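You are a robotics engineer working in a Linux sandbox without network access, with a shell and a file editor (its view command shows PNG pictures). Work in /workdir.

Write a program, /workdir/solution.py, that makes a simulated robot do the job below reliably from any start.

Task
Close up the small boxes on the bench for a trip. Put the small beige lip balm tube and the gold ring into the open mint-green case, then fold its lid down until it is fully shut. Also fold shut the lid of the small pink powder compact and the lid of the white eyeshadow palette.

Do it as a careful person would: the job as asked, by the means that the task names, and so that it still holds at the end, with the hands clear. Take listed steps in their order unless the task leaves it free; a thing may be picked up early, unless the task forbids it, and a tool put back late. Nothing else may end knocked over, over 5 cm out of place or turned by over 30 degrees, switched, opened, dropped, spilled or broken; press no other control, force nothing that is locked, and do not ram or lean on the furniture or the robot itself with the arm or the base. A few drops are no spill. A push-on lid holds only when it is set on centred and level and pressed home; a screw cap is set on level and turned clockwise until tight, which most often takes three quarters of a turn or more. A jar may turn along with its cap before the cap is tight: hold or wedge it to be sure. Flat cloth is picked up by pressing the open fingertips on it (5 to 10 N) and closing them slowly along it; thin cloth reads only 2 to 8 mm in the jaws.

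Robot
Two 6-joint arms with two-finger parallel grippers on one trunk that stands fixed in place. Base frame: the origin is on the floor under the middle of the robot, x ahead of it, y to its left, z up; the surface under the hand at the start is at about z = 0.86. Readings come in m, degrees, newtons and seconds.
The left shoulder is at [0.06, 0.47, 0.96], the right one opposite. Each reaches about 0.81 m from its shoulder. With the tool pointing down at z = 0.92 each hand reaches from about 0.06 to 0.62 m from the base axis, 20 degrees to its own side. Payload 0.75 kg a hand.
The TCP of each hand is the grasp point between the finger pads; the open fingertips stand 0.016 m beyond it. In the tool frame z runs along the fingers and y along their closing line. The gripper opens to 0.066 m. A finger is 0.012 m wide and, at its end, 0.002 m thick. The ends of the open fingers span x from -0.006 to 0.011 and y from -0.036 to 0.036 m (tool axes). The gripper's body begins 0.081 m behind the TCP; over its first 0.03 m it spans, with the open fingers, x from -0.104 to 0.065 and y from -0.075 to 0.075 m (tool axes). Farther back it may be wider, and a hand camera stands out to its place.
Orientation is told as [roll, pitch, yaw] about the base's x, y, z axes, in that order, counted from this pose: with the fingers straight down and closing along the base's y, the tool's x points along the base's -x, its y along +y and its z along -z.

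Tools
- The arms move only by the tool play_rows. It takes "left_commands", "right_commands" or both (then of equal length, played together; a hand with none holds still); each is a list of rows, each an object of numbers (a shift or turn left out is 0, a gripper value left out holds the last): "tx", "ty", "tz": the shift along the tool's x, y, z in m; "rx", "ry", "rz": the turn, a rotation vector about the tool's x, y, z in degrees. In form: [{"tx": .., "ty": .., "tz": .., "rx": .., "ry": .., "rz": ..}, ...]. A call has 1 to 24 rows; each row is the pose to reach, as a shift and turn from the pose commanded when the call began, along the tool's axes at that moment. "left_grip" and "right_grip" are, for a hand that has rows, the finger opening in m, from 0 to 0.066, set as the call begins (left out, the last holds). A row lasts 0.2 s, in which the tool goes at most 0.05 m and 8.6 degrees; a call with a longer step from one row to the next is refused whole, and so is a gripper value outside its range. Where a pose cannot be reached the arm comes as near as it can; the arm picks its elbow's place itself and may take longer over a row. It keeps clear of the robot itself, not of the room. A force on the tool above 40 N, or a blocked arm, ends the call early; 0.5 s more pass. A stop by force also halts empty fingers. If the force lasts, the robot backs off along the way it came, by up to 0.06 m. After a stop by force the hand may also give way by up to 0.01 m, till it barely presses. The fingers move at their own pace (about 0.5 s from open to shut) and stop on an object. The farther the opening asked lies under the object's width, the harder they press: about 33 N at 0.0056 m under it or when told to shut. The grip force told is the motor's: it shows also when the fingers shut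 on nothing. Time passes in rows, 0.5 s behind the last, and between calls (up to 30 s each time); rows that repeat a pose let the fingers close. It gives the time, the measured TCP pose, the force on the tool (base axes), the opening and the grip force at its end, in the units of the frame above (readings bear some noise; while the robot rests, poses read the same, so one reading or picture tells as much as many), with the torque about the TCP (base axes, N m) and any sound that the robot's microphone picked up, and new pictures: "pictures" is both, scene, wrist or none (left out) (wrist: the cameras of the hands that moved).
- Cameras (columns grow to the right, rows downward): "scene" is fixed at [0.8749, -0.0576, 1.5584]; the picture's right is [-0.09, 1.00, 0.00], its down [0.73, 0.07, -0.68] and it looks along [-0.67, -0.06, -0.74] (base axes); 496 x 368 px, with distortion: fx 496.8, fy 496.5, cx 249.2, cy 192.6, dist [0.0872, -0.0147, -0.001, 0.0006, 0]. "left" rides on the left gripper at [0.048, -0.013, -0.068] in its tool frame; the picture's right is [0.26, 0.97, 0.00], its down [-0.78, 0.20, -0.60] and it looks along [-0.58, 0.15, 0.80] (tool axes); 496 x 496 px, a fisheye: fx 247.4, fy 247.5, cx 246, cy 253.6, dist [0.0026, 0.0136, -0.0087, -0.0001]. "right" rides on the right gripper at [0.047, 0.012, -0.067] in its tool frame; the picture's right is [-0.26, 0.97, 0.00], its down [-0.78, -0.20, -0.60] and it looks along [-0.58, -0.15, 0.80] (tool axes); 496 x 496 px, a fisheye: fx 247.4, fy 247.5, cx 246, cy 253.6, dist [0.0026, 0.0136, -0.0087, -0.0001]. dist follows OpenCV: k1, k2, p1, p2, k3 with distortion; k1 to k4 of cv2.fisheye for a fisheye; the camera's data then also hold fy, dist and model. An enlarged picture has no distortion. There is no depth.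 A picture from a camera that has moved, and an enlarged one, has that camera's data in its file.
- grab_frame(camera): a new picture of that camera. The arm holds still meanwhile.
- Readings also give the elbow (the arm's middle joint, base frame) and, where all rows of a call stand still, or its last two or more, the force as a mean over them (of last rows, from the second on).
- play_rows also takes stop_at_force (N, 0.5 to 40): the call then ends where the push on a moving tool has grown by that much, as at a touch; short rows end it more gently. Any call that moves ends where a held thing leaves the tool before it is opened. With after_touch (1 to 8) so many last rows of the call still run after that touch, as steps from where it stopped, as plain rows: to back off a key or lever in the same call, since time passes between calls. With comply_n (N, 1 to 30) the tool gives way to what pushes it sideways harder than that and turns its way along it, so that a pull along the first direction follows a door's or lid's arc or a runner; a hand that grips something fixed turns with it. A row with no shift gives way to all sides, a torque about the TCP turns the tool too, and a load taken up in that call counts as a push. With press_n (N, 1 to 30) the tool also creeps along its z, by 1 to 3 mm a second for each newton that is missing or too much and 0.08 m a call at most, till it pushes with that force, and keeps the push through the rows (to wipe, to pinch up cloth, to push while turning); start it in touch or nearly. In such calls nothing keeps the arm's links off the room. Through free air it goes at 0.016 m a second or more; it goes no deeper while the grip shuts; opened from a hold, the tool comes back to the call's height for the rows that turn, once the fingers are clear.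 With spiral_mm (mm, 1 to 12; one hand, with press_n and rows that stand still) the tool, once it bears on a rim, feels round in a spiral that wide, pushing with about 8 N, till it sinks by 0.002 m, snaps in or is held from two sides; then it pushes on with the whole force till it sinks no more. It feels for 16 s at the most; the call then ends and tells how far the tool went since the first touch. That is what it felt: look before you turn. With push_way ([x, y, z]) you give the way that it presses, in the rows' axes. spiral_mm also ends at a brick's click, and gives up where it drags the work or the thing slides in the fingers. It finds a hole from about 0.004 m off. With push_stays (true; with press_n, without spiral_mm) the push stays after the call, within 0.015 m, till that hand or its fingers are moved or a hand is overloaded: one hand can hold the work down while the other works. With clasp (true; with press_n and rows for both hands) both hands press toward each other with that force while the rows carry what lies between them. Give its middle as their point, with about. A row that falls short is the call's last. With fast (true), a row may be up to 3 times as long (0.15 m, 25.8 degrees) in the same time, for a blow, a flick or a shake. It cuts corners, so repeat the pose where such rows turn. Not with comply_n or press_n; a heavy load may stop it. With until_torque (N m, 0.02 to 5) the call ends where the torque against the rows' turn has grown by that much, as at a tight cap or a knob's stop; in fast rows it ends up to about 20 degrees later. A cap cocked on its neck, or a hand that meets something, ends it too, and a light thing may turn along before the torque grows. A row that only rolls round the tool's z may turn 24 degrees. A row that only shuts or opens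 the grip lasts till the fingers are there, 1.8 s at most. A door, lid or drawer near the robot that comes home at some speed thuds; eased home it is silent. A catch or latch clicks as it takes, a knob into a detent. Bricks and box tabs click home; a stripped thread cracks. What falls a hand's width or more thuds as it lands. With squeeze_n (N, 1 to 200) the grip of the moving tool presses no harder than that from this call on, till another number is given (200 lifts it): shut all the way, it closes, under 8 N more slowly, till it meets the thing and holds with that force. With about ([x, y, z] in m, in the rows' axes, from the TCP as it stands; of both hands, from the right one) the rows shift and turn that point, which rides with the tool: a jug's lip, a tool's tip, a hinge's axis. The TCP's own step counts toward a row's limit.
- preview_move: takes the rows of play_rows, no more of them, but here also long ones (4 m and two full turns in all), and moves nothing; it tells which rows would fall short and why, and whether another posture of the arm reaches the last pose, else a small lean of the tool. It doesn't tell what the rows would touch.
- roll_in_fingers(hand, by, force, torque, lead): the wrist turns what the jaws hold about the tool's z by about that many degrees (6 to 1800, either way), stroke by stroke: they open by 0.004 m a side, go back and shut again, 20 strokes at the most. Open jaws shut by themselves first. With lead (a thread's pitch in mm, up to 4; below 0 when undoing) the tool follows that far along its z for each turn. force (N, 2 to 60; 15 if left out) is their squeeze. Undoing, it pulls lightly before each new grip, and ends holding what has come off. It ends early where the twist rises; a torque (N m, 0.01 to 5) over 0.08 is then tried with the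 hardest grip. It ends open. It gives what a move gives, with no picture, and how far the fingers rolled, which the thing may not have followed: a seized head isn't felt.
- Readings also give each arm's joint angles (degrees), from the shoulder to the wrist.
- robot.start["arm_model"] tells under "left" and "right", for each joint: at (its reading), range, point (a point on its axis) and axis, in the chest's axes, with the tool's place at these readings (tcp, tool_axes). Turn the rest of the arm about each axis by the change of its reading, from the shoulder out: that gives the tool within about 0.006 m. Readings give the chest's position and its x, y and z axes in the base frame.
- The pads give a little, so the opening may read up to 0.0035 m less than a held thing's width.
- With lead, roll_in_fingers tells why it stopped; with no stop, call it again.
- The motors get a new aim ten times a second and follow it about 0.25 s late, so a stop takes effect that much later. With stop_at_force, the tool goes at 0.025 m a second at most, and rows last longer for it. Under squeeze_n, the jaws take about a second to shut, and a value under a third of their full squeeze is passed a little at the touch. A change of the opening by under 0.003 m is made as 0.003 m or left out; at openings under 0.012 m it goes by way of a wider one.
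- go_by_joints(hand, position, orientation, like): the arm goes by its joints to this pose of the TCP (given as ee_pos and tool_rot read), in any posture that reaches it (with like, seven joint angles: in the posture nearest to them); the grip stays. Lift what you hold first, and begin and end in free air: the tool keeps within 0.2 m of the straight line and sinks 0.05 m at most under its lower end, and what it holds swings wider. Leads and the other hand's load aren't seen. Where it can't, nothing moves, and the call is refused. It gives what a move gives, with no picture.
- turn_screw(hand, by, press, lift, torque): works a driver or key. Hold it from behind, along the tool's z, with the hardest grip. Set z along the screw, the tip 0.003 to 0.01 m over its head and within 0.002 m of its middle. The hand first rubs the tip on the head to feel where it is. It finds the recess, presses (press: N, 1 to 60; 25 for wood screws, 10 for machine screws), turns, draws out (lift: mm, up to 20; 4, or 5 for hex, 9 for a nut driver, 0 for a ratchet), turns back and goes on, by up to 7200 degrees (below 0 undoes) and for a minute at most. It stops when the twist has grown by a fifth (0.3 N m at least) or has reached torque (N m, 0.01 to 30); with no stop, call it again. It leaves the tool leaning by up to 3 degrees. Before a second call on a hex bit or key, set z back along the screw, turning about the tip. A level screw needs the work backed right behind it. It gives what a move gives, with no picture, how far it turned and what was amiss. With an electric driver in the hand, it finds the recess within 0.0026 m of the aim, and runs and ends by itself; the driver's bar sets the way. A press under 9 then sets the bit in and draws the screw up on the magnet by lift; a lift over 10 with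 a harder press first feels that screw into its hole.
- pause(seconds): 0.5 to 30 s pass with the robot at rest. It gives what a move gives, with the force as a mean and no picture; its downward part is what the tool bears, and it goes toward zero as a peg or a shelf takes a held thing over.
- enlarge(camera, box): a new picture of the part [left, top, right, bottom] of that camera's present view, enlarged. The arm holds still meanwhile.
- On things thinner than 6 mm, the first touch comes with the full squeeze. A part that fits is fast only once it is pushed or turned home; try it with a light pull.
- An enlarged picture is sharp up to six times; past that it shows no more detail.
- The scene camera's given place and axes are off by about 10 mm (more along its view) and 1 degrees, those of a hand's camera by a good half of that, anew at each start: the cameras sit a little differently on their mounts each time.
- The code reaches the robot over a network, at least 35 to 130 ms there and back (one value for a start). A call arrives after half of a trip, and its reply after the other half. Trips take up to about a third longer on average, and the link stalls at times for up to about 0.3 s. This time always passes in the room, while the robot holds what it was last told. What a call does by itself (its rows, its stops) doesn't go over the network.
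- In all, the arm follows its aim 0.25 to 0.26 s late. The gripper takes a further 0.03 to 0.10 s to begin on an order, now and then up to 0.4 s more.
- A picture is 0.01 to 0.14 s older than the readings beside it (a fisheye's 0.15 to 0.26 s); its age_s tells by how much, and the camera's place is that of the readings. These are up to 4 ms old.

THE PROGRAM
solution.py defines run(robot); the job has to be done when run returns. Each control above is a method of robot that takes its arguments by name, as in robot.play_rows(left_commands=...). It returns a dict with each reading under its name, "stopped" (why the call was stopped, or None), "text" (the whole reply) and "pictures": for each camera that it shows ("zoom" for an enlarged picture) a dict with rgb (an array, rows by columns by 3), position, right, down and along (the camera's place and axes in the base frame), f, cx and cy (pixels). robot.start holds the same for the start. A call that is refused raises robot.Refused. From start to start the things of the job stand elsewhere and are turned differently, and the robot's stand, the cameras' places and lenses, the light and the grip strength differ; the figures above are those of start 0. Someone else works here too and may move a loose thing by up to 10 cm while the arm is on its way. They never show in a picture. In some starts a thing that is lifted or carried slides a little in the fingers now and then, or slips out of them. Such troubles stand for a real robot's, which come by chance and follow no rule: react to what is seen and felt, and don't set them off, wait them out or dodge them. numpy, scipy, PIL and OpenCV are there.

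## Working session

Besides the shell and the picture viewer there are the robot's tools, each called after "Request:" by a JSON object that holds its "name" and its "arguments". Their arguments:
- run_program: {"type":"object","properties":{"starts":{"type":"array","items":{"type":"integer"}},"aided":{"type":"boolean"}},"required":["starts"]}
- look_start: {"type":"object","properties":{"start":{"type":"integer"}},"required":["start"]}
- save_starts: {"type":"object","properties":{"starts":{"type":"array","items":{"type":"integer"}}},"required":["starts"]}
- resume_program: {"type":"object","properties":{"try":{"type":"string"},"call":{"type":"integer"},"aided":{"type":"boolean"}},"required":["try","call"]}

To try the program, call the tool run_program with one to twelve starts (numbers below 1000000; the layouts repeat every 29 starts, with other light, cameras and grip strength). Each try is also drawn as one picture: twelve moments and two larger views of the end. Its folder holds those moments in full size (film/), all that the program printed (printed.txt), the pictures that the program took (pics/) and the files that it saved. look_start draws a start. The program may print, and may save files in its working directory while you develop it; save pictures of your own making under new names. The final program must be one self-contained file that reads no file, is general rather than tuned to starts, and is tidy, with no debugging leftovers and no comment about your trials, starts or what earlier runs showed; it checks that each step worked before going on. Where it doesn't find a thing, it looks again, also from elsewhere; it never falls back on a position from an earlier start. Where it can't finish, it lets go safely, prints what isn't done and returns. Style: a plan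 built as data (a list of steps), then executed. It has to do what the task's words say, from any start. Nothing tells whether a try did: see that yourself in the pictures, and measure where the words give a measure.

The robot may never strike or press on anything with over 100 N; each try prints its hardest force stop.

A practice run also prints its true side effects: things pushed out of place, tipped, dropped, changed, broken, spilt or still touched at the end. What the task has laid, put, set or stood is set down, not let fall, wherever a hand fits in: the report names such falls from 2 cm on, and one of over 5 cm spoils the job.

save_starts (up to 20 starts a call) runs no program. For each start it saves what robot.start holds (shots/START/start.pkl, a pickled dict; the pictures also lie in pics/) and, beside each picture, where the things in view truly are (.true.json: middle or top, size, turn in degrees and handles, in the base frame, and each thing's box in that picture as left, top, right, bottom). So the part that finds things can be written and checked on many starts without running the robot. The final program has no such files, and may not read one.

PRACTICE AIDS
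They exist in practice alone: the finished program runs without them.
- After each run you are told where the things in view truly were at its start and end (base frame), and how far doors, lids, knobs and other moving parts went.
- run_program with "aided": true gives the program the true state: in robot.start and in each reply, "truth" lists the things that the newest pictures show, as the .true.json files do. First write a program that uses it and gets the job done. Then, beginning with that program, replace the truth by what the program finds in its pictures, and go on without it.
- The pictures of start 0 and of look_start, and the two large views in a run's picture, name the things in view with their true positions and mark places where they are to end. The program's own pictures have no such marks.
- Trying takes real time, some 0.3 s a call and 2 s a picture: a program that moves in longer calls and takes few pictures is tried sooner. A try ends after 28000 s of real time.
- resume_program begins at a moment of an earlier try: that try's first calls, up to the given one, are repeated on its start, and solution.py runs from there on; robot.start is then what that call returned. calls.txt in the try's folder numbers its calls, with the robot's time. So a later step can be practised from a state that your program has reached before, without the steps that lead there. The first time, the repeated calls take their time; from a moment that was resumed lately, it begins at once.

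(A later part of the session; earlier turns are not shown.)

```bash
cd /workdir && wc -l src/*.py dev/*.py && cat src/10_geometry.py src/20_things.py
```

```text
  101 src/10_geometry.py
   65 src/20_things.py
  189 src/30_vision.py
  138 src/40_bench.py
  171 src/50_arm.py
    6 dev/build.py
  101 dev/fit0.py
   26 dev/geo.py
   20 dev/lay.py
   14 dev/mont.py
   22 dev/rig.py
  664 dev/sol.py
   14 dev/t1.py
   23 dev/t10.py
   20 dev/t2.py
   12 dev/t3.py
   11 dev/t4.py
   35 dev/t5.py
   18 dev/t6.py
   29 dev/t7.py
   53 dev/t8.py
   11 dev/t9.py
   20 dev/tv.py
   51 dev/x1.py
   17 dev/x_common.py
 1831 total
from dataclasses import dataclass

import cv2
import numpy as np
from scipy.ndimage import gaussian_filter1d, map_coordinates
from scipy.spatial.transform import Rotation

MM = 0.001
X, Y, Z = np.eye(3)


class Trouble(Exception):
    """A step cannot go on as it was planned."""


# ---------------------------------------------------------------- geometry

def unit(vectors):
    return vectors / np.linalg.norm(vectors, axis=-1, keepdims=True)


def turn(axis, degrees):
    return cv2.Rodrigues(np.radians(degrees) * np.asarray(axis, float))[0]


def frame(rotation=np.eye(3), origin=(0, 0, 0)):
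    pose = np.eye(4)
    pose[:3, :3], pose[:3, 3] = rotation, origin
    return pose


def nudge(six):
    """The pose of a shift (m) and a rotation vector (degrees)."""
    return frame(turn(six[3:], 1), six[:3])


def step_between(start, end):
    """Shift and rotation vector from one pose to another, in the first one's axes."""
    step = np.linalg.inv(start) @ end
    return np.r_[step[:3, 3], Rotation.from_matrix(step[:3, :3]).as_rotvec(degrees=True)]


def place(pose, points):
    return np.asarray(points) @ pose[:3, :3].T + pose[:3, 3]


def shifted(pose, by):
    return frame(origin=by) @ pose


def plate(length, width, radius, height):
    """The rim of a level rectangle with rounded corners."""
    angles = np.concatenate([np.linspace(0, np.pi / 2, 5) + k * np.pi / 2 for k in range(4)])
    corners = np.repeat([(1, 1), (-1, 1), (-1, -1), (1, -1)], 5, axis=0)
    rim = corners * (length / 2 - radius, width / 2 - radius) + radius * np.c_[np.cos(angles), np.sin(angles)]
    return np.c_[rim, np.full(len(rim), height)]


def slab(length, width, radius, bottom, top, fillets):
    """Points that span a block with rounded corners and filleted lower and upper edges."""
    layers = []
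    for angle in np.linspace(0, np.pi / 2, 4):
        for fillet, level, inward in zip(fillets, (bottom, top), (1, -1)):
            inset = fillet * (1 - np.cos(angle))
            layers.append(plate(length - 2 * inset, width - 2 * inset, max(radius - inset, 0.01),
                                level + inward * fillet * (1 - np.sin(angle))))
    return np.vstack(layers)


def rod(radius, start, end, height):
    """Points that span a cylinder lying along x."""
    rim = plate(2 * radius, 2 * radius, radius, 0)[:, :2]
    return np.array([(x, y, height + z) for x in (start, end) for y, z in rim])


class Silhouette:
    """The outline of a convex solid as seen from an eye."""

    def __init__(self, points, eye):
        ahead = unit(unit(points - eye).mean(axis=0))
        across = unit(np.cross(ahead, np.eye(3)[np.abs(ahead).argmin()]))
        rays = (points - eye) @ np.c_[across, np.cross(ahead, across), ahead]
        flat = (1000 * rays[:, :2] / np.maximum(rays[:, 2:], 1e-4)).astype(np.float32)
        self.eye = eye
        self.corners = points[cv2.convexHull(flat, returnPoints=False)[:, 0]]
        self.edges = np.roll(self.corners, -1, axis=0) - self.corners
        self.outward = unit(np.cross(self.edges, self.corners - eye) + 1e-15)

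    def samples(self, spacing):
        """Points along the outline, `spacing` radians apart, and the outward direction at each."""
        rays = unit(self.corners - self.eye)
        spans = np.linalg.norm(np.roll(rays, -1, axis=0) - rays, axis=1)
        ends = np.r_[0, np.cumsum(spans)]
        along = np.arange(min(spacing, ends[-1]) / 2, ends[-1], spacing)
        edge = np.searchsorted(ends, along) - 1
        share = (along - ends[edge]) / spans[edge]
        return self.corners[edge] + self.edges[edge] * share[:, None], self.outward[edge]

    def covers(self, points):
        return ((points - self.eye) @ self.outward.T).max(axis=1) < 0


# ---------------------------------------------------------------- the things and their shapes

@dataclass
class Part:
    """A convex piece of a thing, and the colour cue by which it stands out from what is round it."""
    points: np.ndarray
    cue: str
    on_lid: bool = False
    solid: bool = True


@dataclass(eq=False)
class Thing:
    """Its place is x, y, heading and the angle of its lid, if it has one; the hinge is on its +x side."""
    name: str
    size: np.ndarray
    parts: list
    sign: str
    lid_top: float = 0.0

    @property
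    def pivot(self):
        return self.size * (0.5, 0, 1)

    def frames(self, where, bench):
        """The poses of its body and of its lid."""
        body = frame(turn(Z, where[2]), (where[0], where[1], bench))
        return body, body @ frame(turn(Y, where[3]), self.pivot)


def make_box(name, size, radius, fillets, lid, cue, sign, inlays=()):
    """A box with a flat lid, from measures in mm."""
    length, width, height = size
    lid_length, lid_width, lid_bottom, lid_top = lid
    cover = slab(lid_length, lid_width, 2.3, lid_bottom, lid_top, (1.8, 1.8)) - (length / 2 + 2, 0, 0)
    parts = [Part(MM * slab(length, width, radius, 0, height, fillets), cue), Part(MM * cover, cue, on_lid=True)]
    parts += [Part(MM * plate(*shape, height), shade, solid=False) for shape, shade in inlays]
    return Thing(name, MM * np.array(size), parts, sign, MM * lid_top)


CASE = make_box('mint-green case', (75, 105, 40), 14, (7.7, 0.9), (77.2, 107, 0.8, 7.5), 'green', 'green')
COMPACT = make_box('pink powder compact', (62, 66, 10), 3.4, (3.5, 2.9), (63, 65.5, 0, 5.3), 'pale', 'pink',
                   [((53.5, 57.7, 0.1), 'dark'), ((41.6, 44.3, 4.6), 'light')])
PALETTE = make_box('white eyeshadow palette', (70, 125, 10), 4, (4.4, 1.7), (71.5, 124.3, 0, 5.3), 'pale', 'patterned',
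                   [((61.2, 116.5, 0.1), 'dark')])
TUBE = Thing('lip balm tube', MM * np.array((52, 22, 20)),
             [Part(MM * rod(10.5, -26, 11, 10), 'beige'), Part(MM * rod(9.5, 11, 26, 10), 'beige')], 'beige')
RING = Thing('gold ring', MM * np.array((26, 22, 6)),
             [Part(MM * slab(21.6, 21.6, 10.8, 1.3, 4.7, (1.2, 1.2)), 'gold'),
              Part(MM * plate(15.4, 15.4, 7.7, 3), 'not gold', solid=False),
              Part(MM * (slab(5, 5, 2.5, 0.5, 5.5, (2, 2)) + (12.8, 0, 0)), 'red')], 'gold')
BOXES = (CASE, COMPACT, PALETTE)
THINGS = BOXES + (TUBE, RING)

# The gripper, in tool axes. A finger's sections are (z, x from, x to, y from, y to) in mm,
# with y counted outward from half the opening.
FINGER_SECTIONS = ((16, -1.25, 8.1, 0, 2.1), (-29, -16.8, 17.8, 4.1, 19.9), (-52, -29, 30, 6, 27))
TIP = MM * np.array((3.4, 0, 16))


def finger(side, opening, sections=FINGER_SECTIONS):
    return np.array([(MM * x, side * (MM * y + opening / 2), MM * z)
                     for z, *spans in sections for x in spans[:2] for y in spans[2:]])
```

```bash
cd /workdir && cat src/30_vision.py src/40_bench.py
```

```text
# ---------------------------------------------------------------- pictures

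@dataclass
class Outline:
    """Points on a thing's expected edges, with the part, pixel, outward normal and cue of each."""
    points: np.ndarray
    part: np.ndarray
    on_lid: np.ndarray
    pixels: np.ndarray
    normals: np.ndarray
    cues: np.ndarray

    def only(self, keep):
        return Outline(*(column[keep] for column in vars(self).values()))

    def __len__(self):
        return len(self.points)


class Picture:
    """A hand camera's picture: its lens, and colour cues taken relative to the bench's wood."""

    CUES = ('green', 'pale', 'beige', 'gold', 'not gold', 'red', 'light', 'dark', 'finger')
    WIDEST = np.radians(60)

    def __init__(self, shot):
        self.rgb = np.asarray(shot['rgb'], np.float32)
        self.focal = np.array((shot['f'], shot['fy']))
        self.centre = np.array((shot['cx'], shot['cy']))
        self.lens = np.r_[np.asarray(shot['dist'])[::-1], 1]
        axes = Rotation.from_matrix(np.c_[shot['right'], shot['down'], shot['along']])
        self.stated = frame(axes.as_matrix(), shot['position'])
        rows, columns = np.indices(self.rgb.shape[:2])
        self.clear = np.hypot(columns - self.centre[0], rows - self.centre[1]) < self.WIDEST * shot['f']

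        smooth = cv2.GaussianBlur(self.rgb, (0, 0), 0.7) + 4
        redness, blueness = (np.log(smooth[..., k] / smooth[..., 1]) for k in (0, 2))
        wooden = (redness > 0.12) & (redness < 0.5) & (blueness < -0.2) & (smooth[..., 1] > 60) & self.clear
        wood = np.median(self.rgb[wooden if wooden.any() else self.clear], axis=0)
        r, g, b = np.moveaxis(self.rgb / wood, 2, 0)
        self.redness = redness - np.log((wood[0] + 4) / (wood[1] + 4))
        self.blueness = blueness - np.log((wood[2] + 4) / (wood[1] + 4))
        self.light = (r + g + b) / 3
        pale = b - (r + g) / 2
        gold = -(self.blueness - self.redness / 2) / 0.25
        self.cues = np.float32([(g - r) / 0.45, pale / 0.25, (pale + 0.3 * self.light) / 0.2, gold, -gold,
                                self.redness / 0.4, self.light / 0.5, -self.light / 0.5,
                                -np.minimum(self.light, 0.75) / 0.3])

    def project(self, camera, points):
        rays = (np.asarray(points) - camera[:3, 3]) @ camera[:3, :3]
        aside = np.linalg.norm(rays[..., :2], axis=-1, keepdims=True) + 1e-12
        angle = np.arctan2(aside, rays[..., 2:])
        bend = np.polyval(self.lens, np.minimum(angle, 1.3) ** 2)
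        return self.centre + self.focal * rays[..., :2] * angle * bend / aside

    def ray(self, camera, pixel):
        offset = (pixel - self.centre) / self.focal
        angles = np.linspace(0, 1.3, 60)
        angle = np.interp(np.linalg.norm(offset), angles * np.polyval(self.lens, angles ** 2), angles)
        return camera[:3, :3] @ np.r_[np.sin(angle) * unit(offset + 1e-12), np.cos(angle)]

    def lookup(self, image, pixels, *channel):
        columns = np.clip(np.rint(pixels[..., 0]).astype(int), 0, self.rgb.shape[1] - 1)
        rows = np.clip(np.rint(pixels[..., 1]).astype(int), 0, self.rgb.shape[0] - 1)
        return image[(*channel, rows, columns)]

    def shows(self, pixels):
        inside = (pixels > 3).all(axis=-1) & (pixels < np.array(self.rgb.shape[1::-1]) - 4).all(axis=-1)
        return inside & self.lookup(self.clear, pixels)

    def hide(self, camera, solid):
        """Leaves out what lies behind a solid, such as a finger."""
        rim = self.project(camera, Silhouette(solid, camera[:3, 3]).samples(0.01)[0])
        mask = cv2.fillPoly(np.zeros(self.clear.shape, np.uint8), [np.int32(np.rint(rim))], 1)
        self.clear &= cv2.dilate(mask, np.ones((9, 9), np.uint8)) == 0

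    def outline(self, camera, parts, frames, spacing=0.011):
        """The edges of these parts that no other of them hides or runs into."""
        eye = camera[:3, 3]
        shapes = [Silhouette(place(frames[part.on_lid], part.points), eye) for part in parts]
        lid_between = (place(np.linalg.inv(frames[1]), eye)[2] > 0)
        columns = []
        for number, (part, shape) in enumerate(zip(parts, shapes)):
            points, outward = shape.samples(spacing)
            beside = points + outward * 0.007 * np.linalg.norm(points - eye, axis=1, keepdims=True)
            keep = np.ones(len(points), bool)
            for other, cover in zip(parts, shapes):
                merges = part.solid and other.solid and other is not part and other.cue == part.cue
                if merges or (not part.solid and other.on_lid and lid_between):
                    keep &= ~cover.covers(beside)
            pixels = self.project(camera, points)
            along = self.project(camera, points + 1e-4 * np.cross(outward, unit(points - eye))) - pixels
            normals = unit(along[:, ::-1] * (-1, 1))
            columns.append([column[keep] for column in (
                place(np.linalg.inv(frames[part.on_lid]), points), np.full(len(points), number),
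                np.full(len(points), part.on_lid), pixels, normals, np.full(len(points), self.CUES.index(part.cue)))])
        return Outline(*map(np.concatenate, zip(*columns)))

    def best_shift(self, outline, reach):
        """How well the outline matches at its best shift of up to `reach` pixels, and that shift."""
        outline = outline.only(np.linspace(0, len(outline) - 1, min(len(outline), 110)).astype(int))
        steps = np.arange(-reach, reach + 1, 2)
        shifts = np.stack(np.meshgrid(steps, steps), axis=-1).reshape(-1, 1, 2)
        pixels = outline.pixels + shifts
        inner, outer = (self.lookup(self.cues, pixels + side * outline.normals, outline.cues) for side in (-2, 2))
        match = np.where(self.shows(pixels), np.clip(inner - outer, -0.3, 1), 0.25).mean(axis=1)
        return match.max(), shifts[match.argmax(), 0]

    def edges(self, outline, reach):
        """For each point of an outline, the pixel of the strongest edge near it, and whether there is one."""
        offsets = np.arange(-reach - 3, reach + 3.1, 0.5)
        pixels = outline.pixels[:, None] + outline.normals[:, None] * offsets[:, None]
        channel = np.broadcast_to(outline.cues[:, None], pixels.shape[:2])
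        profile = map_coordinates(self.cues, [channel, pixels[..., 1], pixels[..., 0]], order=1, mode='nearest')
        fall = -7 * gaussian_filter1d(profile, 2, axis=1, order=1)
        nearness = np.exp(-0.5 * (offsets / reach) ** 2) * (np.abs(offsets) <= reach)
        peak = np.clip((fall * nearness).argmax(axis=1), 1, len(offsets) - 2)
        before, top, after = (fall[np.arange(len(peak)), peak + k] for k in (-1, 0, 1))
        between = np.clip((before - after) / np.minimum(2 * (before - 2 * top + after), -1e-6), -1, 1)
        found = outline.pixels + outline.normals * (offsets[peak] + between / 2)[:, None]
        return found, (top > 0.25) & (top >= np.maximum(before, after)) & self.shows(found)

    def sign_map(self, sign):
        """Where the picture has the colour that gives a thing away."""
        blur = cv2.GaussianBlur(self.light, (0, 0), 8)
        return self.clear & {
            'green': (self.redness < -0.38) & (self.blueness < 0.4) & (self.light > 0.4),
            'pink': (self.blueness > 0.14) & (self.blueness < 0.42) & (self.redness > -0.09) & (self.light > 0.6),
            'patterned': (self.blueness > 0.4) & (self.redness > -0.2) & (np.abs(self.light - blur) > 0.05),
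            'beige': (self.blueness > 0.1) & (self.redness > -0.3) & (self.light > np.maximum(blur + 0.08, 0.9)),
            'gold': self.blueness - cv2.GaussianBlur(self.blueness, (0, 0), 8) < -0.13,
        }[sign]


@dataclass
class Fit:
    """An estimate after a picture, and how far it is from the one before, in squared standard deviations.

    For each part it counts the outline's points: all of them, those in view, and those that lie on an edge.
    """
    mean: np.ndarray
    cov: np.ndarray
    surprise: float
    expected: np.ndarray
    seen: np.ndarray
    hits: np.ndarray

    @property
    def share(self):
        return self.hits.sum() / max(self.seen.sum(), 1)


def fit(picture, mean, cov, active, scene, parts, start, reaches, wanted=None):
    """Moves a Gaussian estimate, from `start` on, until the parts' outline lies on the picture's edges.

    `scene(state)` gives the camera's pose and the parts' frames; only the `active` entries bear on it.
    """
    def misfit(state, outline, found):
        camera, frames = scene(state)
        points = np.where(outline.on_lid[:, None], place(frames[1], outline.points), place(frames[0], outline.points))
        return ((picture.project(camera, points) - found) * outline.normals).sum(axis=1)

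    prior = np.linalg.inv(cov[np.ix_(active, active)])
    state = start.copy()
    for reach in reaches:
        camera, frames = scene(state)
        whole = picture.outline(camera, parts, frames)
        outline = whole.only(picture.shows(whole.pixels) & (wanted(whole) if wanted else True))
        if len(outline) < 12:
            return Fit(mean, cov, np.inf, *np.zeros((3, len(parts))))
        found, usable = picture.edges(outline, reach)
        errors = misfit(state, outline, found)
        slopes = np.transpose([(misfit(state + 1e-5 * np.eye(len(state))[k], outline, found) - errors) / 1e-5
                               for k in active])
        step = np.zeros(len(active))
        for _ in range(4):
            weights = usable / (1 + ((errors + slopes @ step) / max(reach / 4, 0.6)) ** 2) / max(reach / 3, 1.2) ** 2
            information = prior + slopes.T @ (slopes * weights[:, None])
            step = -np.linalg.solve(information, prior @ (state - mean)[active] + slopes.T @ (weights * errors))
        state[active] += step
    hits = usable & (np.abs(errors + slopes @ step) < 1.1)
    change = (state - mean)[active]
    gain = cov[:, active] @ prior
    cov = cov - gain @ (cov[np.ix_(active, active)] - np.linalg.inv(information)) @ gain.T
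    counts = [np.bincount(numbers, minlength=len(parts)) for numbers in (whole.part, outline.part, outline.part[hits])]
    return Fit(mean + gain @ change, (cov + cov.T) / 2, change @ prior @ change, *counts)


# ---------------------------------------------------------------- what is known of the bench

class Bench:
    """One joint estimate of the bench's height, the things' places and the errors of the arms' joints."""

    HEIGHT = 0.86
    OFFSET_SPREAD = np.array((1.5, 1.0, 1.0, 3.0, 3.0, 3.0))
    PLAY_SPREAD = np.array((0.15, 0.4, 0.4, 0.2, 0.35, 0.3))
    MOVED_SPREAD = np.array((0.03, 0.03, 20, 20))

    def __init__(self, sides):
        spreads = {'height': [0.003]}
        for side in sides:
            spreads[side, 'offset'], spreads[side, 'play'] = self.OFFSET_SPREAD, self.PLAY_SPREAD
        spreads.update({thing: self.MOVED_SPREAD for thing in THINGS})
        ends = np.cumsum([len(spread) for spread in spreads.values()])
        self.slot = {key: np.arange(end - len(spreads[key]), end) for key, end in zip(spreads, ends)}
        self.cov = np.diag(np.concatenate(list(spreads.values())) ** 2)
        self.mean = np.zeros(len(self.cov))
        self.mean[0] = self.HEIGHT
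        self.known = set()

    @property
    def height(self):
        return self.mean[0]

    def where(self, thing):
        return self.mean[self.slot[thing]]

    def body(self, thing):
        return thing.frames(self.where(thing), self.height)[0]

    def solids(self, thing):
        frames = thing.frames(self.where(thing), self.height)
        return [place(frames[part.on_lid], part.points) for part in thing.parts if part.solid]

    def joint_error(self, side, state=None):
        state = self.mean if state is None else state
        return state[self.slot[side, 'offset']] + state[self.slot[side, 'play']]

    def loosen_play(self, side, travel):
        """The further a joint has turned, the less its last seen play holds."""
        slot, kept = self.slot[side, 'play'], np.ones(len(self.mean))
        kept[slot] = 0.95 * np.exp(-np.abs(travel) / 8)
        self.mean = self.mean * kept
        self.cov = self.cov * np.outer(kept, kept)
        self.cov[slot, slot] += (1 - kept[slot] ** 2) * self.PLAY_SPREAD ** 2

    def _view(self, arm, thing):
        def scene(state):
            return arm.camera(state), thing.frames(state[self.slot[thing]], state[0])
        return scene

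    def _on_bench(self, camera, picture, pixel, height):
        ray = picture.ray(camera, pixel)
        return (camera[:3, 3] + ray * (self.height + height - camera[2, 3]) / min(ray[2], -0.05))[:2]

    def in_view(self, arm, picture, thing):
        """The share of the thing's expected outline that the picture shows."""
        camera, frames = self._view(arm, thing)(self.mean)
        return picture.shows(picture.outline(camera, thing.parts, frames).pixels).mean()

    def _clues(self, arm, picture, thing):
        """Places on the bench that have the thing's colour, the likeliest first."""
        camera = arm.camera(self.mean)
        heat = cv2.GaussianBlur(np.float32(picture.sign_map(thing.sign)), (0, 0), 150 * thing.size[:2].min() + 2)
        peaks = np.argwhere((heat == cv2.dilate(heat, np.ones((21, 21)))) & (heat > 0.04))
        spots = [self._on_bench(camera, picture, peak[::-1], thing.size[2])
                 for peak in sorted(peaks, key=lambda peak: -heat[tuple(peak)])]
        spots = [spot for spot in spots if np.linalg.norm(spot - camera[:2, 3]) < 0.33]
        return spots[:8]

    def _match(self, arm, picture, thing, guesses, slack, afresh):
        """Tries guesses at a thing's place, each shifted by up to `slack`, and fits the best of them."""
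        slot, scene, camera = self.slot[thing], self._view(arm, thing), arm.camera(self.mean)
        ranked = []
        for guess in guesses:
            middle = np.r_[guess[:2], self.height + thing.size[2]]
            outline = picture.outline(camera, thing.parts, thing.frames(guess, self.height))
            reach = 2 * int(min(picture.focal[0] * slack / np.linalg.norm(middle - camera[:3, 3]), 36) / 2 + 1)
            score, shift = picture.best_shift(outline, reach)
            spot = self._on_bench(camera, picture, picture.project(camera, middle) + shift, thing.size[2])
            ranked.append((score, np.r_[spot, guess[2:]]))
        active = np.r_[0, self.slot[arm.side, 'offset'], self.slot[arm.side, 'play'], slot]
        loose = self.cov.copy()
        loose[slot], loose[:, slot] = 0, 0
        loose[slot, slot] = self.MOVED_SPREAD ** 2
        fits = []
        for _, guess in sorted(ranked, key=lambda entry: -entry[0])[:1 + len(guesses) // 12][:4]:
            start = self.mean.copy()
            start[slot] = guess
            fits.append(fit(picture, start, loose, active, scene, thing.parts, start, (8, 6, 4, 3, 3)))
        fits = [found for found in fits if self._convincing(picture, thing, scene, found, afresh)]
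        if not fits:
            return False
        best = max(fits, key=lambda found: found.share * found.hits.sum() ** 0.25)
        if thing in self.known:
            best.mean[slot[2]] += 360 * round((self.mean - best.mean)[slot[2]] / 360)
            unmoved = fit(picture, self.mean, self.cov, active, scene, thing.parts, best.mean, (3, 3))
            if unmoved.share > best.share - 0.04 and unmoved.surprise < best.surprise + 20:
                best = unmoved
        self.mean, self.cov = best.mean, best.cov
        self.known.add(thing)
        return True

    def _convincing(self, picture, thing, scene, found, afresh):
        """Whether enough of the outline was met, and the colours and the lid's angle suit the thing."""
        if found.share < 0.7 or found.hits.sum() < 0.35 * found.expected.sum() or found.surprise > 50:
            return False
        camera, frames = scene(found.mean)

        def colour(image, point):
            return picture.lookup(image, picture.project(camera, place(frames[0], point)))

        if thing is RING:
            return colour(picture.redness, thing.parts[2].points.mean(axis=0)) > 0.2
        if thing is TUBE:
            body, cap = (colour(picture.redness, part.points.mean(axis=0) + Z * 0.004) for part in thing.parts)
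            return found.hits.sum() > 0.62 * found.expected.sum() and -0.26 < body < -0.04 and cap < body - 0.02
        supported = (found.hits >= 0.5 * found.seen - 5).all()
        lid_seen = found.hits[1] > 0.35 * found.expected[1]
        return supported and (lid_seen or not afresh) and -6 < found.mean[self.slot[thing]][3] < 125

    def follow(self, arm, picture, thing, lid_angles=None):
        """Finds a known thing near where it was."""
        if thing not in self.known or self.in_view(arm, picture, thing) < 0.4:
            return False
        x, y, heading, lid = self.where(thing)
        guesses = [np.array((x, y, heading + swing, angle)) for swing in (0, -8, 8) for angle in lid_angles or (lid,)]
        return self._match(arm, picture, thing, guesses, 0.02, afresh=False)

    def search(self, arm, picture, thing, lid_angles=(100,)):
        """Finds a thing anywhere in the picture, turned any way."""
        guesses = [np.r_[spot, heading, angle] for spot in self._clues(arm, picture, thing)
                   for heading in range(0, 360, 15) for angle in (lid_angles if thing in BOXES else (0,))]
        return self._match(arm, picture, thing, guesses, 0.45 * thing.size[:2].max(), afresh=True)
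```

```bash
cd /workdir && cat src/50_arm.py dev/x_common.py dev/x1.py dev/build.py dev/tv.py dev/mont.py dev/lay.py
```

```text
# ---------------------------------------------------------------- the arms

class Arm:
    """One arm. Its poses are true ones: the readings, corrected by the estimated joint errors."""

    TURNING = [0, 1, 3, 4, 5, 6]
    LEAST_ELBOW = 18

    def __init__(self, robot, side, bench, readings):
        self.robot, self.side, self.bench, self.readings = robot, side, bench, readings
        model = robot.start['arm_model'][side]
        chest = frame(np.transpose(readings['chest axes']), readings['chest position'])
        self.zero, self.limits, points, axes = (np.array(model[key], float)[self.TURNING]
                                                for key in ('at', 'range', 'point', 'axis'))
        self.limits += (3, -3)
        self.limits[2, 0] = self.LEAST_ELBOW
        self.points, self.axes = place(chest, points), unit(axes @ chest[:3, :3].T)
        self.tool = chest @ frame(Rotation.from_matrix(np.transpose(model['tool_axes'])).as_matrix(), model['tcp'])
        self.mount = np.linalg.inv(self.read_pose) @ Picture(robot.start['pictures'][side]).stated
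        self.mount_known = False
        self.joints_at_picture = self.joints

    # readings

    @property
    def joints(self):
        return np.array(self.readings[self.side + '_joint angles'])[self.TURNING]

    @property
    def opening(self):
        return self.readings[self.side + '_opening']

    @property
    def read_pose(self):
        rotation = Rotation.from_euler('xyz', self.readings[self.side + '_tool_rot'], degrees=True).as_matrix()
        return frame(rotation * (-1, 1, -1), self.readings[self.side + '_ee_pos'])

    @property
    def pose(self):
        return self.correction(self.joints) @ self.read_pose

    def camera(self, state):
        return self.correction(self.joints, state) @ self.read_pose @ self.mount

    # kinematics

    def links(self, joints):
        poses = [np.eye(4)]
        for axis, point, angle in zip(self.axes, self.points, joints - self.zero):
            rotation = turn(axis, angle)
            poses.append(poses[-1] @ frame(rotation, point - rotation @ point))
        return poses

    def forward(self, joints):
        return self.links(joints)[-1] @ self.tool

    def correction(self, joints, state=None):
        return self.forward(joints + self.bench.joint_error(self.side, state)) @ np.linalg.inv(self.forward(joints))

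    def solve(self, pose, seed=None):
        """The joint readings that give this pose, and whether they lie within the arm's easy range."""
        error = self.bench.joint_error(self.side)
        joints = self.natural(pose) if seed is None else seed + error
        for _ in range(25):
            links = self.links(joints)
            now = links[-1] @ self.tool
            miss = (step_between(now, pose).reshape(2, 3) @ now[:3, :3].T * [[300], [1]]).ravel()
            if np.abs(miss).max() < 0.02:
                break
            axes = np.array([link[:3, :3] @ axis for link, axis in zip(links, self.axes)])
            levers = now[:3, 3] - [place(link, point) for link, point in zip(links, self.points)]
            slopes = np.c_[np.radians(300) * np.cross(axes, levers), axes].T
            step = np.linalg.solve(slopes.T @ slopes + 1e-3 * np.eye(6), slopes.T @ miss)
            joints = joints + step * min(1, 30 / np.abs(step).max())
            joints[2] = max(joints[2], 6)
        joints = (joints - error + 180) % 360 - 180
        within = (joints > self.limits[:, 0]).all() and (joints < self.limits[:, 1]).all()
        return joints, bool(within and np.abs(miss).max() < 0.1)

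    def natural(self, pose):
        """An elbow-up posture that points at the pose."""
        reach = pose[:3, 3] - self.points[0]
        waist = np.degrees(np.arctan2(reach[1], reach[0])) * self.axes[0, 2]
        joints = np.array((waist, 10, 70, 0, 90, 0))
        across = self.forward(joints)[:3, :2].T @ pose[:3, 1]
        joints[5] = np.degrees(np.arctan2(-across[0], across[1])) * np.sign(self.axes[5] @ self.tool[:3, 2])
        return joints

    # pictures

    def picture(self, shot=None):
        """A new picture with the fingers left out. The first ones also tell how the camera truly sits."""
        picture = Picture(shot or self.robot.grab_frame(camera=self.side)['pictures'][self.side])
        if not self.mount_known:
            self.find_mount(picture)
        for side in (1, -1):
            picture.hide(self.mount, finger(side, self.opening))
        self.bench.loosen_play(self.side, self.joints - self.joints_at_picture)
        self.joints_at_picture = self.joints
        return picture

    def find_mount(self, picture):
        parts = [Part(finger(side, self.opening, FINGER_SECTIONS[:2]), 'finger') for side in (1, -1)]

        def scene(state):
            return self.mount @ nudge(state), (np.eye(4), np.eye(4))

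        def near_tips(outline):
            return outline.points[:, 2] > -0.02

        cov = np.diag([0.005] * 3 + [0.35] * 3) ** 2
        found = fit(picture, np.zeros(6), cov, np.arange(6), scene, parts, np.zeros(6),
                    (45, 30, 20, 12, 8, 5, 3, 3), near_tips)
        if found.share > 0.7:
            self.mount, self.mount_known = scene(found.mean)[0], True

    # motion

    def play(self, poses, grip=None, **options):
        """Plays one call of rows through these poses; gives the reason if it was stopped."""
        start, joints, rows = self.read_pose, self.joints, []
        for pose in poses:
            joints = self.solve(pose, joints)[0]
            step = step_between(start, np.linalg.inv(self.correction(joints)) @ pose)
            rows.append(dict(zip(('tx', 'ty', 'tz', 'rx', 'ry', 'rz'), map(float, step))))
        return self.send(rows, grip, **options)

    def send(self, rows, grip=None, **options):
        if grip is not None:
            options[self.side + '_grip'] = float(grip)
        reply = self.robot.play_rows(**{self.side + '_commands': rows}, **options)
        self.readings.update(reply)
        return reply['stopped']

    def trace(self, waypoints, pace=0.03, grip=None, **options):
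        """Goes straight from waypoint to waypoint, at most `pace` metres a row."""
        poses = [self.pose]
        for waypoint in waypoints:
            start = poses[-1]
            step = step_between(start, waypoint)
            count = int(max(np.linalg.norm(step[:3]) / pace, np.linalg.norm(step[3:]) / 7.5)) + 1
            poses += [start @ nudge(step * (k + 1) / count) for k in range(count)]
        for first in range(1, len(poses), 24):
            stopped = self.play(poses[first:first + 24], grip, **options)
            if stopped:
                return stopped
        return None

    def settle(self, pose, within=0.0015, tries=3):
        """Works off what the soft joints have left of a move."""
        for _ in range(tries):
            miss = step_between(self.pose, pose)
            if np.linalg.norm(miss[:3]) < within and np.linalg.norm(miss[3:]) < 0.8:
                break
            if self.trace([pose], pace=0.015):
                break

    def swing(self, pose, floor, grip=None):
        """Goes by the joints to a pose, with the TCP no lower than `floor` on the way."""
        goal, reachable = self.solve(pose)
        if not reachable:
            raise Trouble('a pose is out of reach')
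        error, start = self.bench.joint_error(self.side), self.joints
        way = [self.forward(start + (goal - start) * share + error) for share in np.linspace(0, 1, 5)]
        steps = np.array([step_between(a, b) for a, b in zip(way, way[1:])])
        count = int(4 * max(np.linalg.norm(steps[:, :3], axis=1).max() / 0.036,
                            np.linalg.norm(steps[:, 3:], axis=1).max() / 7)) + 1
        way = [self.forward(start + (goal - start) * (k + 1) / count + error) for k in range(count)]
        return self.trace([shifted(pose, Z * max(floor - pose[2, 3], 0)) for pose in way], 0.04, grip)

import pickle
class Tap:
    """logs every call of the robot"""
    def __init__(s,robot): s._r=robot; s.start=robot.start; s.Refused=robot.Refused; s.log=[('start',{},robot.start)]; s.truth={}
    def __getattr__(s,n):
        def f(**kw):
            r=getattr(s._r,n)(**kw); s.log.append((n,kw,r))
            for t in r.get('truth') or []: s.truth[t['name']]=t
            ex=[l for l in r['text'].split('\n') if not l.startswith(('left_','right_','chest','clock','left joints','right joints'))]
            if n!='grab_frame' and ex: print('   *',len(s.log)-1,ex)
            return r
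        return f
    def save(s): pickle.dump(s.log,open('log.pkl','wb'))
def tool(heading,lean=0,side=0):
    return turn(Z,heading)@turn(X,side)@turn(Y,-lean)@np.diag([-1.,1,-1])
def at_tip(R,tip,point=TIP): return frame(R,np.asarray(tip)-R@point)
np.set_printoptions(suppress=True,linewidth=200)
import pickle
class Tap:
    """logs every call of the robot"""
    def __init__(s,robot): s._r=robot; s.start=robot.start; s.Refused=robot.Refused; s.log=[('start',{},robot.start)]; s.truth={}
    def __getattr__(s,n):
        def f(**kw):
            r=getattr(s._r,n)(**kw); s.log.append((n,kw,r))
            for t in r.get('truth') or []: s.truth[t['name']]=t
            ex=[l for l in r['text'].split('\n') if not l.startswith(('left_','right_','chest','clock','left joints','right joints'))]
            if n!='grab_frame' and ex: print('   *',len(s.log)-1,ex)
            return r
        return f
    def save(s): pickle.dump(s.log,open('log.pkl','wb'))
def tool(heading,lean=0,side=0):
    return turn(Z,heading)@turn(X,side)@turn(Y,-lean)@np.diag([-1.,1,-1])
def at_tip(R,tip,point=TIP): return frame(R,np.asarray(tip)-R@point)
np.set_printoptions(suppress=True,linewidth=200)
def run(robot):
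    robot=Tap(robot); rd=dict(robot.start); b=Bench(('left','right')); arms={h:Arm(robot,h,b,rd) for h in('left','right')}
    T={t['name']:t for t in robot.start['truth']}; c=np.array(T['denture case']['centre'])
    def look(arm,lids=None,th0=None):
        p=arm.picture(); o=''
        for th in THINGS:
            if th is th0: o+='f' if b.follow(arm,p,th,lids) else '-'
            else: o+='f' if b.follow(arm,p,th) else 'S' if th not in b.known and b.search(arm,p,th) else '-'
        return o
    try:
        for h,a in arms.items(): a.picture(robot.start['pictures'][h])
        arms['left'].swing(frame(tool(0),(0.3,0.4,1.1)),1.05)
        for h,th,nm,ln,dy in(('right',CASE,'denture case','denture case lid',0),('right',COMPACT,'powder compact','pink powder compact lid',-.2),('left',PALETTE,'eyeshadow palette','white eyeshadow palette lid',.2)):
            a=arms[h]
            if h=='left': arms['right'].swing(frame(tool(0),(0.3,-0.4,1.1)),1.05)
            for dx,z,ll in((-0.03,1.06,10),(-0.04,1.0,10)):
                p=frame(tool(0,ll),(c[0]+dx,c[1]+dy,z)); a.swing(p,1.0); print(look(a),b.where(th).round(4),b.height)
            B=b.body(th); L=th.size[0]+0.002; r=L-0.014; lean=10; R=tool(b.where(th)[2],lean)
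            def arc(al,off=0):
                so=max(0,(L-r)*np.tan(np.radians(al-(78-lean))))+off
                return at_tip(R,place(B@frame(turn(Y,al),th.pivot),(-r,0,th.lid_top+so)),MM*np.array((8.1,0,16)))
            p=arc(100,0.012); a.trace([shifted(a.pose,Z*0.03),frame(R,(p[0,3],p[1,3],1.03))],grip=0.03); a.trace([p],0.02); a.settle(p)
            def rep(tag):
                robot.grab_frame(camera='scene'); t=robot.truth
                print(tag,'tip',(place(np.linalg.inv(B)@a.pose,TIP)*1000).round(1),'F',rd[h+'_wrist_force'],'lid',t[ln]['now'],t[nm]['centre'],t[nm]['yaw'],t[nm]['tilt'])
            rep('behind')
            for a0,a1 in((100,85),(85,65),(65,40),(40,15),(15,5)):
                a.trace([arc(x) for x in np.linspace(a0,a1,6)],0.006); rep(a1)
            for f in(3,8,16):
                a.send([{}]*8,press_n=f); rep(f'press{f}')
            a.trace([shifted(a.pose,Z*0.04)],0.02); rep('up')
            a.trace([frame(tool(0,10),(c[0]-0.06,c[1]+dy,0.97))],grip=0.066); print(look(a,(0,10,20,40,70,100),th),b.where(th).round(4))
            a.trace([shifted(a.pose,Z*0.07)])
    finally: robot.save()
import glob,sys
src=''.join(open(f).read() for f in sorted(glob.glob('/workdir/src/*.py')))
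open('/workdir/dev/sol.py','w').write(src)
if len(sys.argv)>1:
    if sys.argv[1]=='final': open('/workdir/solution.py','w').write(src)
    else: open('/workdir/solution.py','w').write(src+'\n\n'+open(sys.argv[1]).read())
import sys,time,pickle; sys.path.insert(0,'dev')
import numpy as np, sol, cv2
from lay import things
np.set_printoptions(linewidth=200,suppress=True)
NAME={sol.CASE:'denture case',sol.COMPACT:'powder compact',sol.PALETTE:'eyeshadow palette',sol.TUBE:'lip balm tube',sol.RING:'ring'}
class R: pass
def setup(st):
    r=R(); r.start=st; b=sol.Bench(('left','right')); rd=dict(st); return b,rd,{h:sol.Arm(r,h,b,rd) for h in('left','right')}
if __name__=='__main__':
  for s in map(int,sys.argv[1:]):
    st=pickle.load(open(f'shots/{s}/start.pkl','rb')); T=things(s); t0=time.time(); b,rd,arms=setup(st); o=f'{s:2d}'
    for h,arm in arms.items():
        pic=arm.picture(st['pictures'][h]); o+=f' {h[0]}{int(arm.mount_known)}:'
        for th in sol.THINGS:
            o+=('f' if b.follow(arm,pic,th) else 'S' if b.search(arm,pic,th) else '-')
    for th in sol.THINGS:
        if th in b.known:
            w=b.where(th); o+=f' |{(w[0]-T[NAME[th]]["centre"][0])*1000:4.0f}{(w[1]-T[NAME[th]]["centre"][1])*1000:4.0f}{(w[2]+180)%360-180:5.0f}'+(f'{w[3]:4.0f}' if th in sol.BOXES else '')
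        else: o+=' |   --        '
    print(o,f'{time.time()-t0:.1f}s',flush=True)
import sys,cv2,numpy as np
def mont(files,cols,out,scale=1.0,labels=None):
    ims=[cv2.imread(f) if isinstance(f,str) else f for f in files]
    ims=[cv2.resize(i,None,fx=scale,fy=scale,interpolation=cv2.INTER_AREA if scale<1 else cv2.INTER_CUBIC) for i in ims]
    h=max(i.shape[0] for i in ims); w=max(i.shape[1] for i in ims)
    rows=(len(ims)+cols-1)//cols
    M=np.zeros((rows*h,cols*w,3),np.uint8)
    for k,i in enumerate(ims):
        r,c=divmod(k,cols); M[r*h:r*h+i.shape[0],c*w:c*w+i.shape[1]]=i
        if labels: cv2.putText(M,str(labels[k]),(c*w+4,r*h+16),0,0.55,(0,255,255),2)
    cv2.imwrite(out,M)
if __name__=='__main__':
    for j,rg in enumerate([range(0,12),range(12,24),range(24,36)]):
        mont([f'shots/{s}/pics/000_scene.png' for s in rg],4,f'dev/scene{j}.png',1.0,list(rg))
import json,pickle,sys,glob
import numpy as np
def things(s):
    d={}
    for c in ['scene','left','right']:
        for t in json.load(open(f'shots/{s}/pics/000_{c}.true.json'))['things']:
            d.setdefault(t['name'],t)
    return d
if __name__=='__main__':
  for s in range(40):
    d=things(s); st=pickle.load(open(f'shots/{s}/start.pkl','rb'))
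    print('==',s,'L',st['left_ee_pos'],'R',st['right_ee_pos'],'cam',st['pictures']['scene']['position'],st['pictures']['scene']['f'], 'chest',st['chest position'])
    o=''
    for n in ['lip balm tube','ring','denture case','powder compact','eyeshadow palette','measuring jug']:
        t=d.get(n)
        if t: o+=f" {n[:4]} {t['centre']} {t['yaw']:.0f};"
    for n in ['denture case lid','pink powder compact lid','white eyeshadow palette lid']:
        t=d.get(n)
        if t: o+=f" {t['now']}"
    print(o)
```

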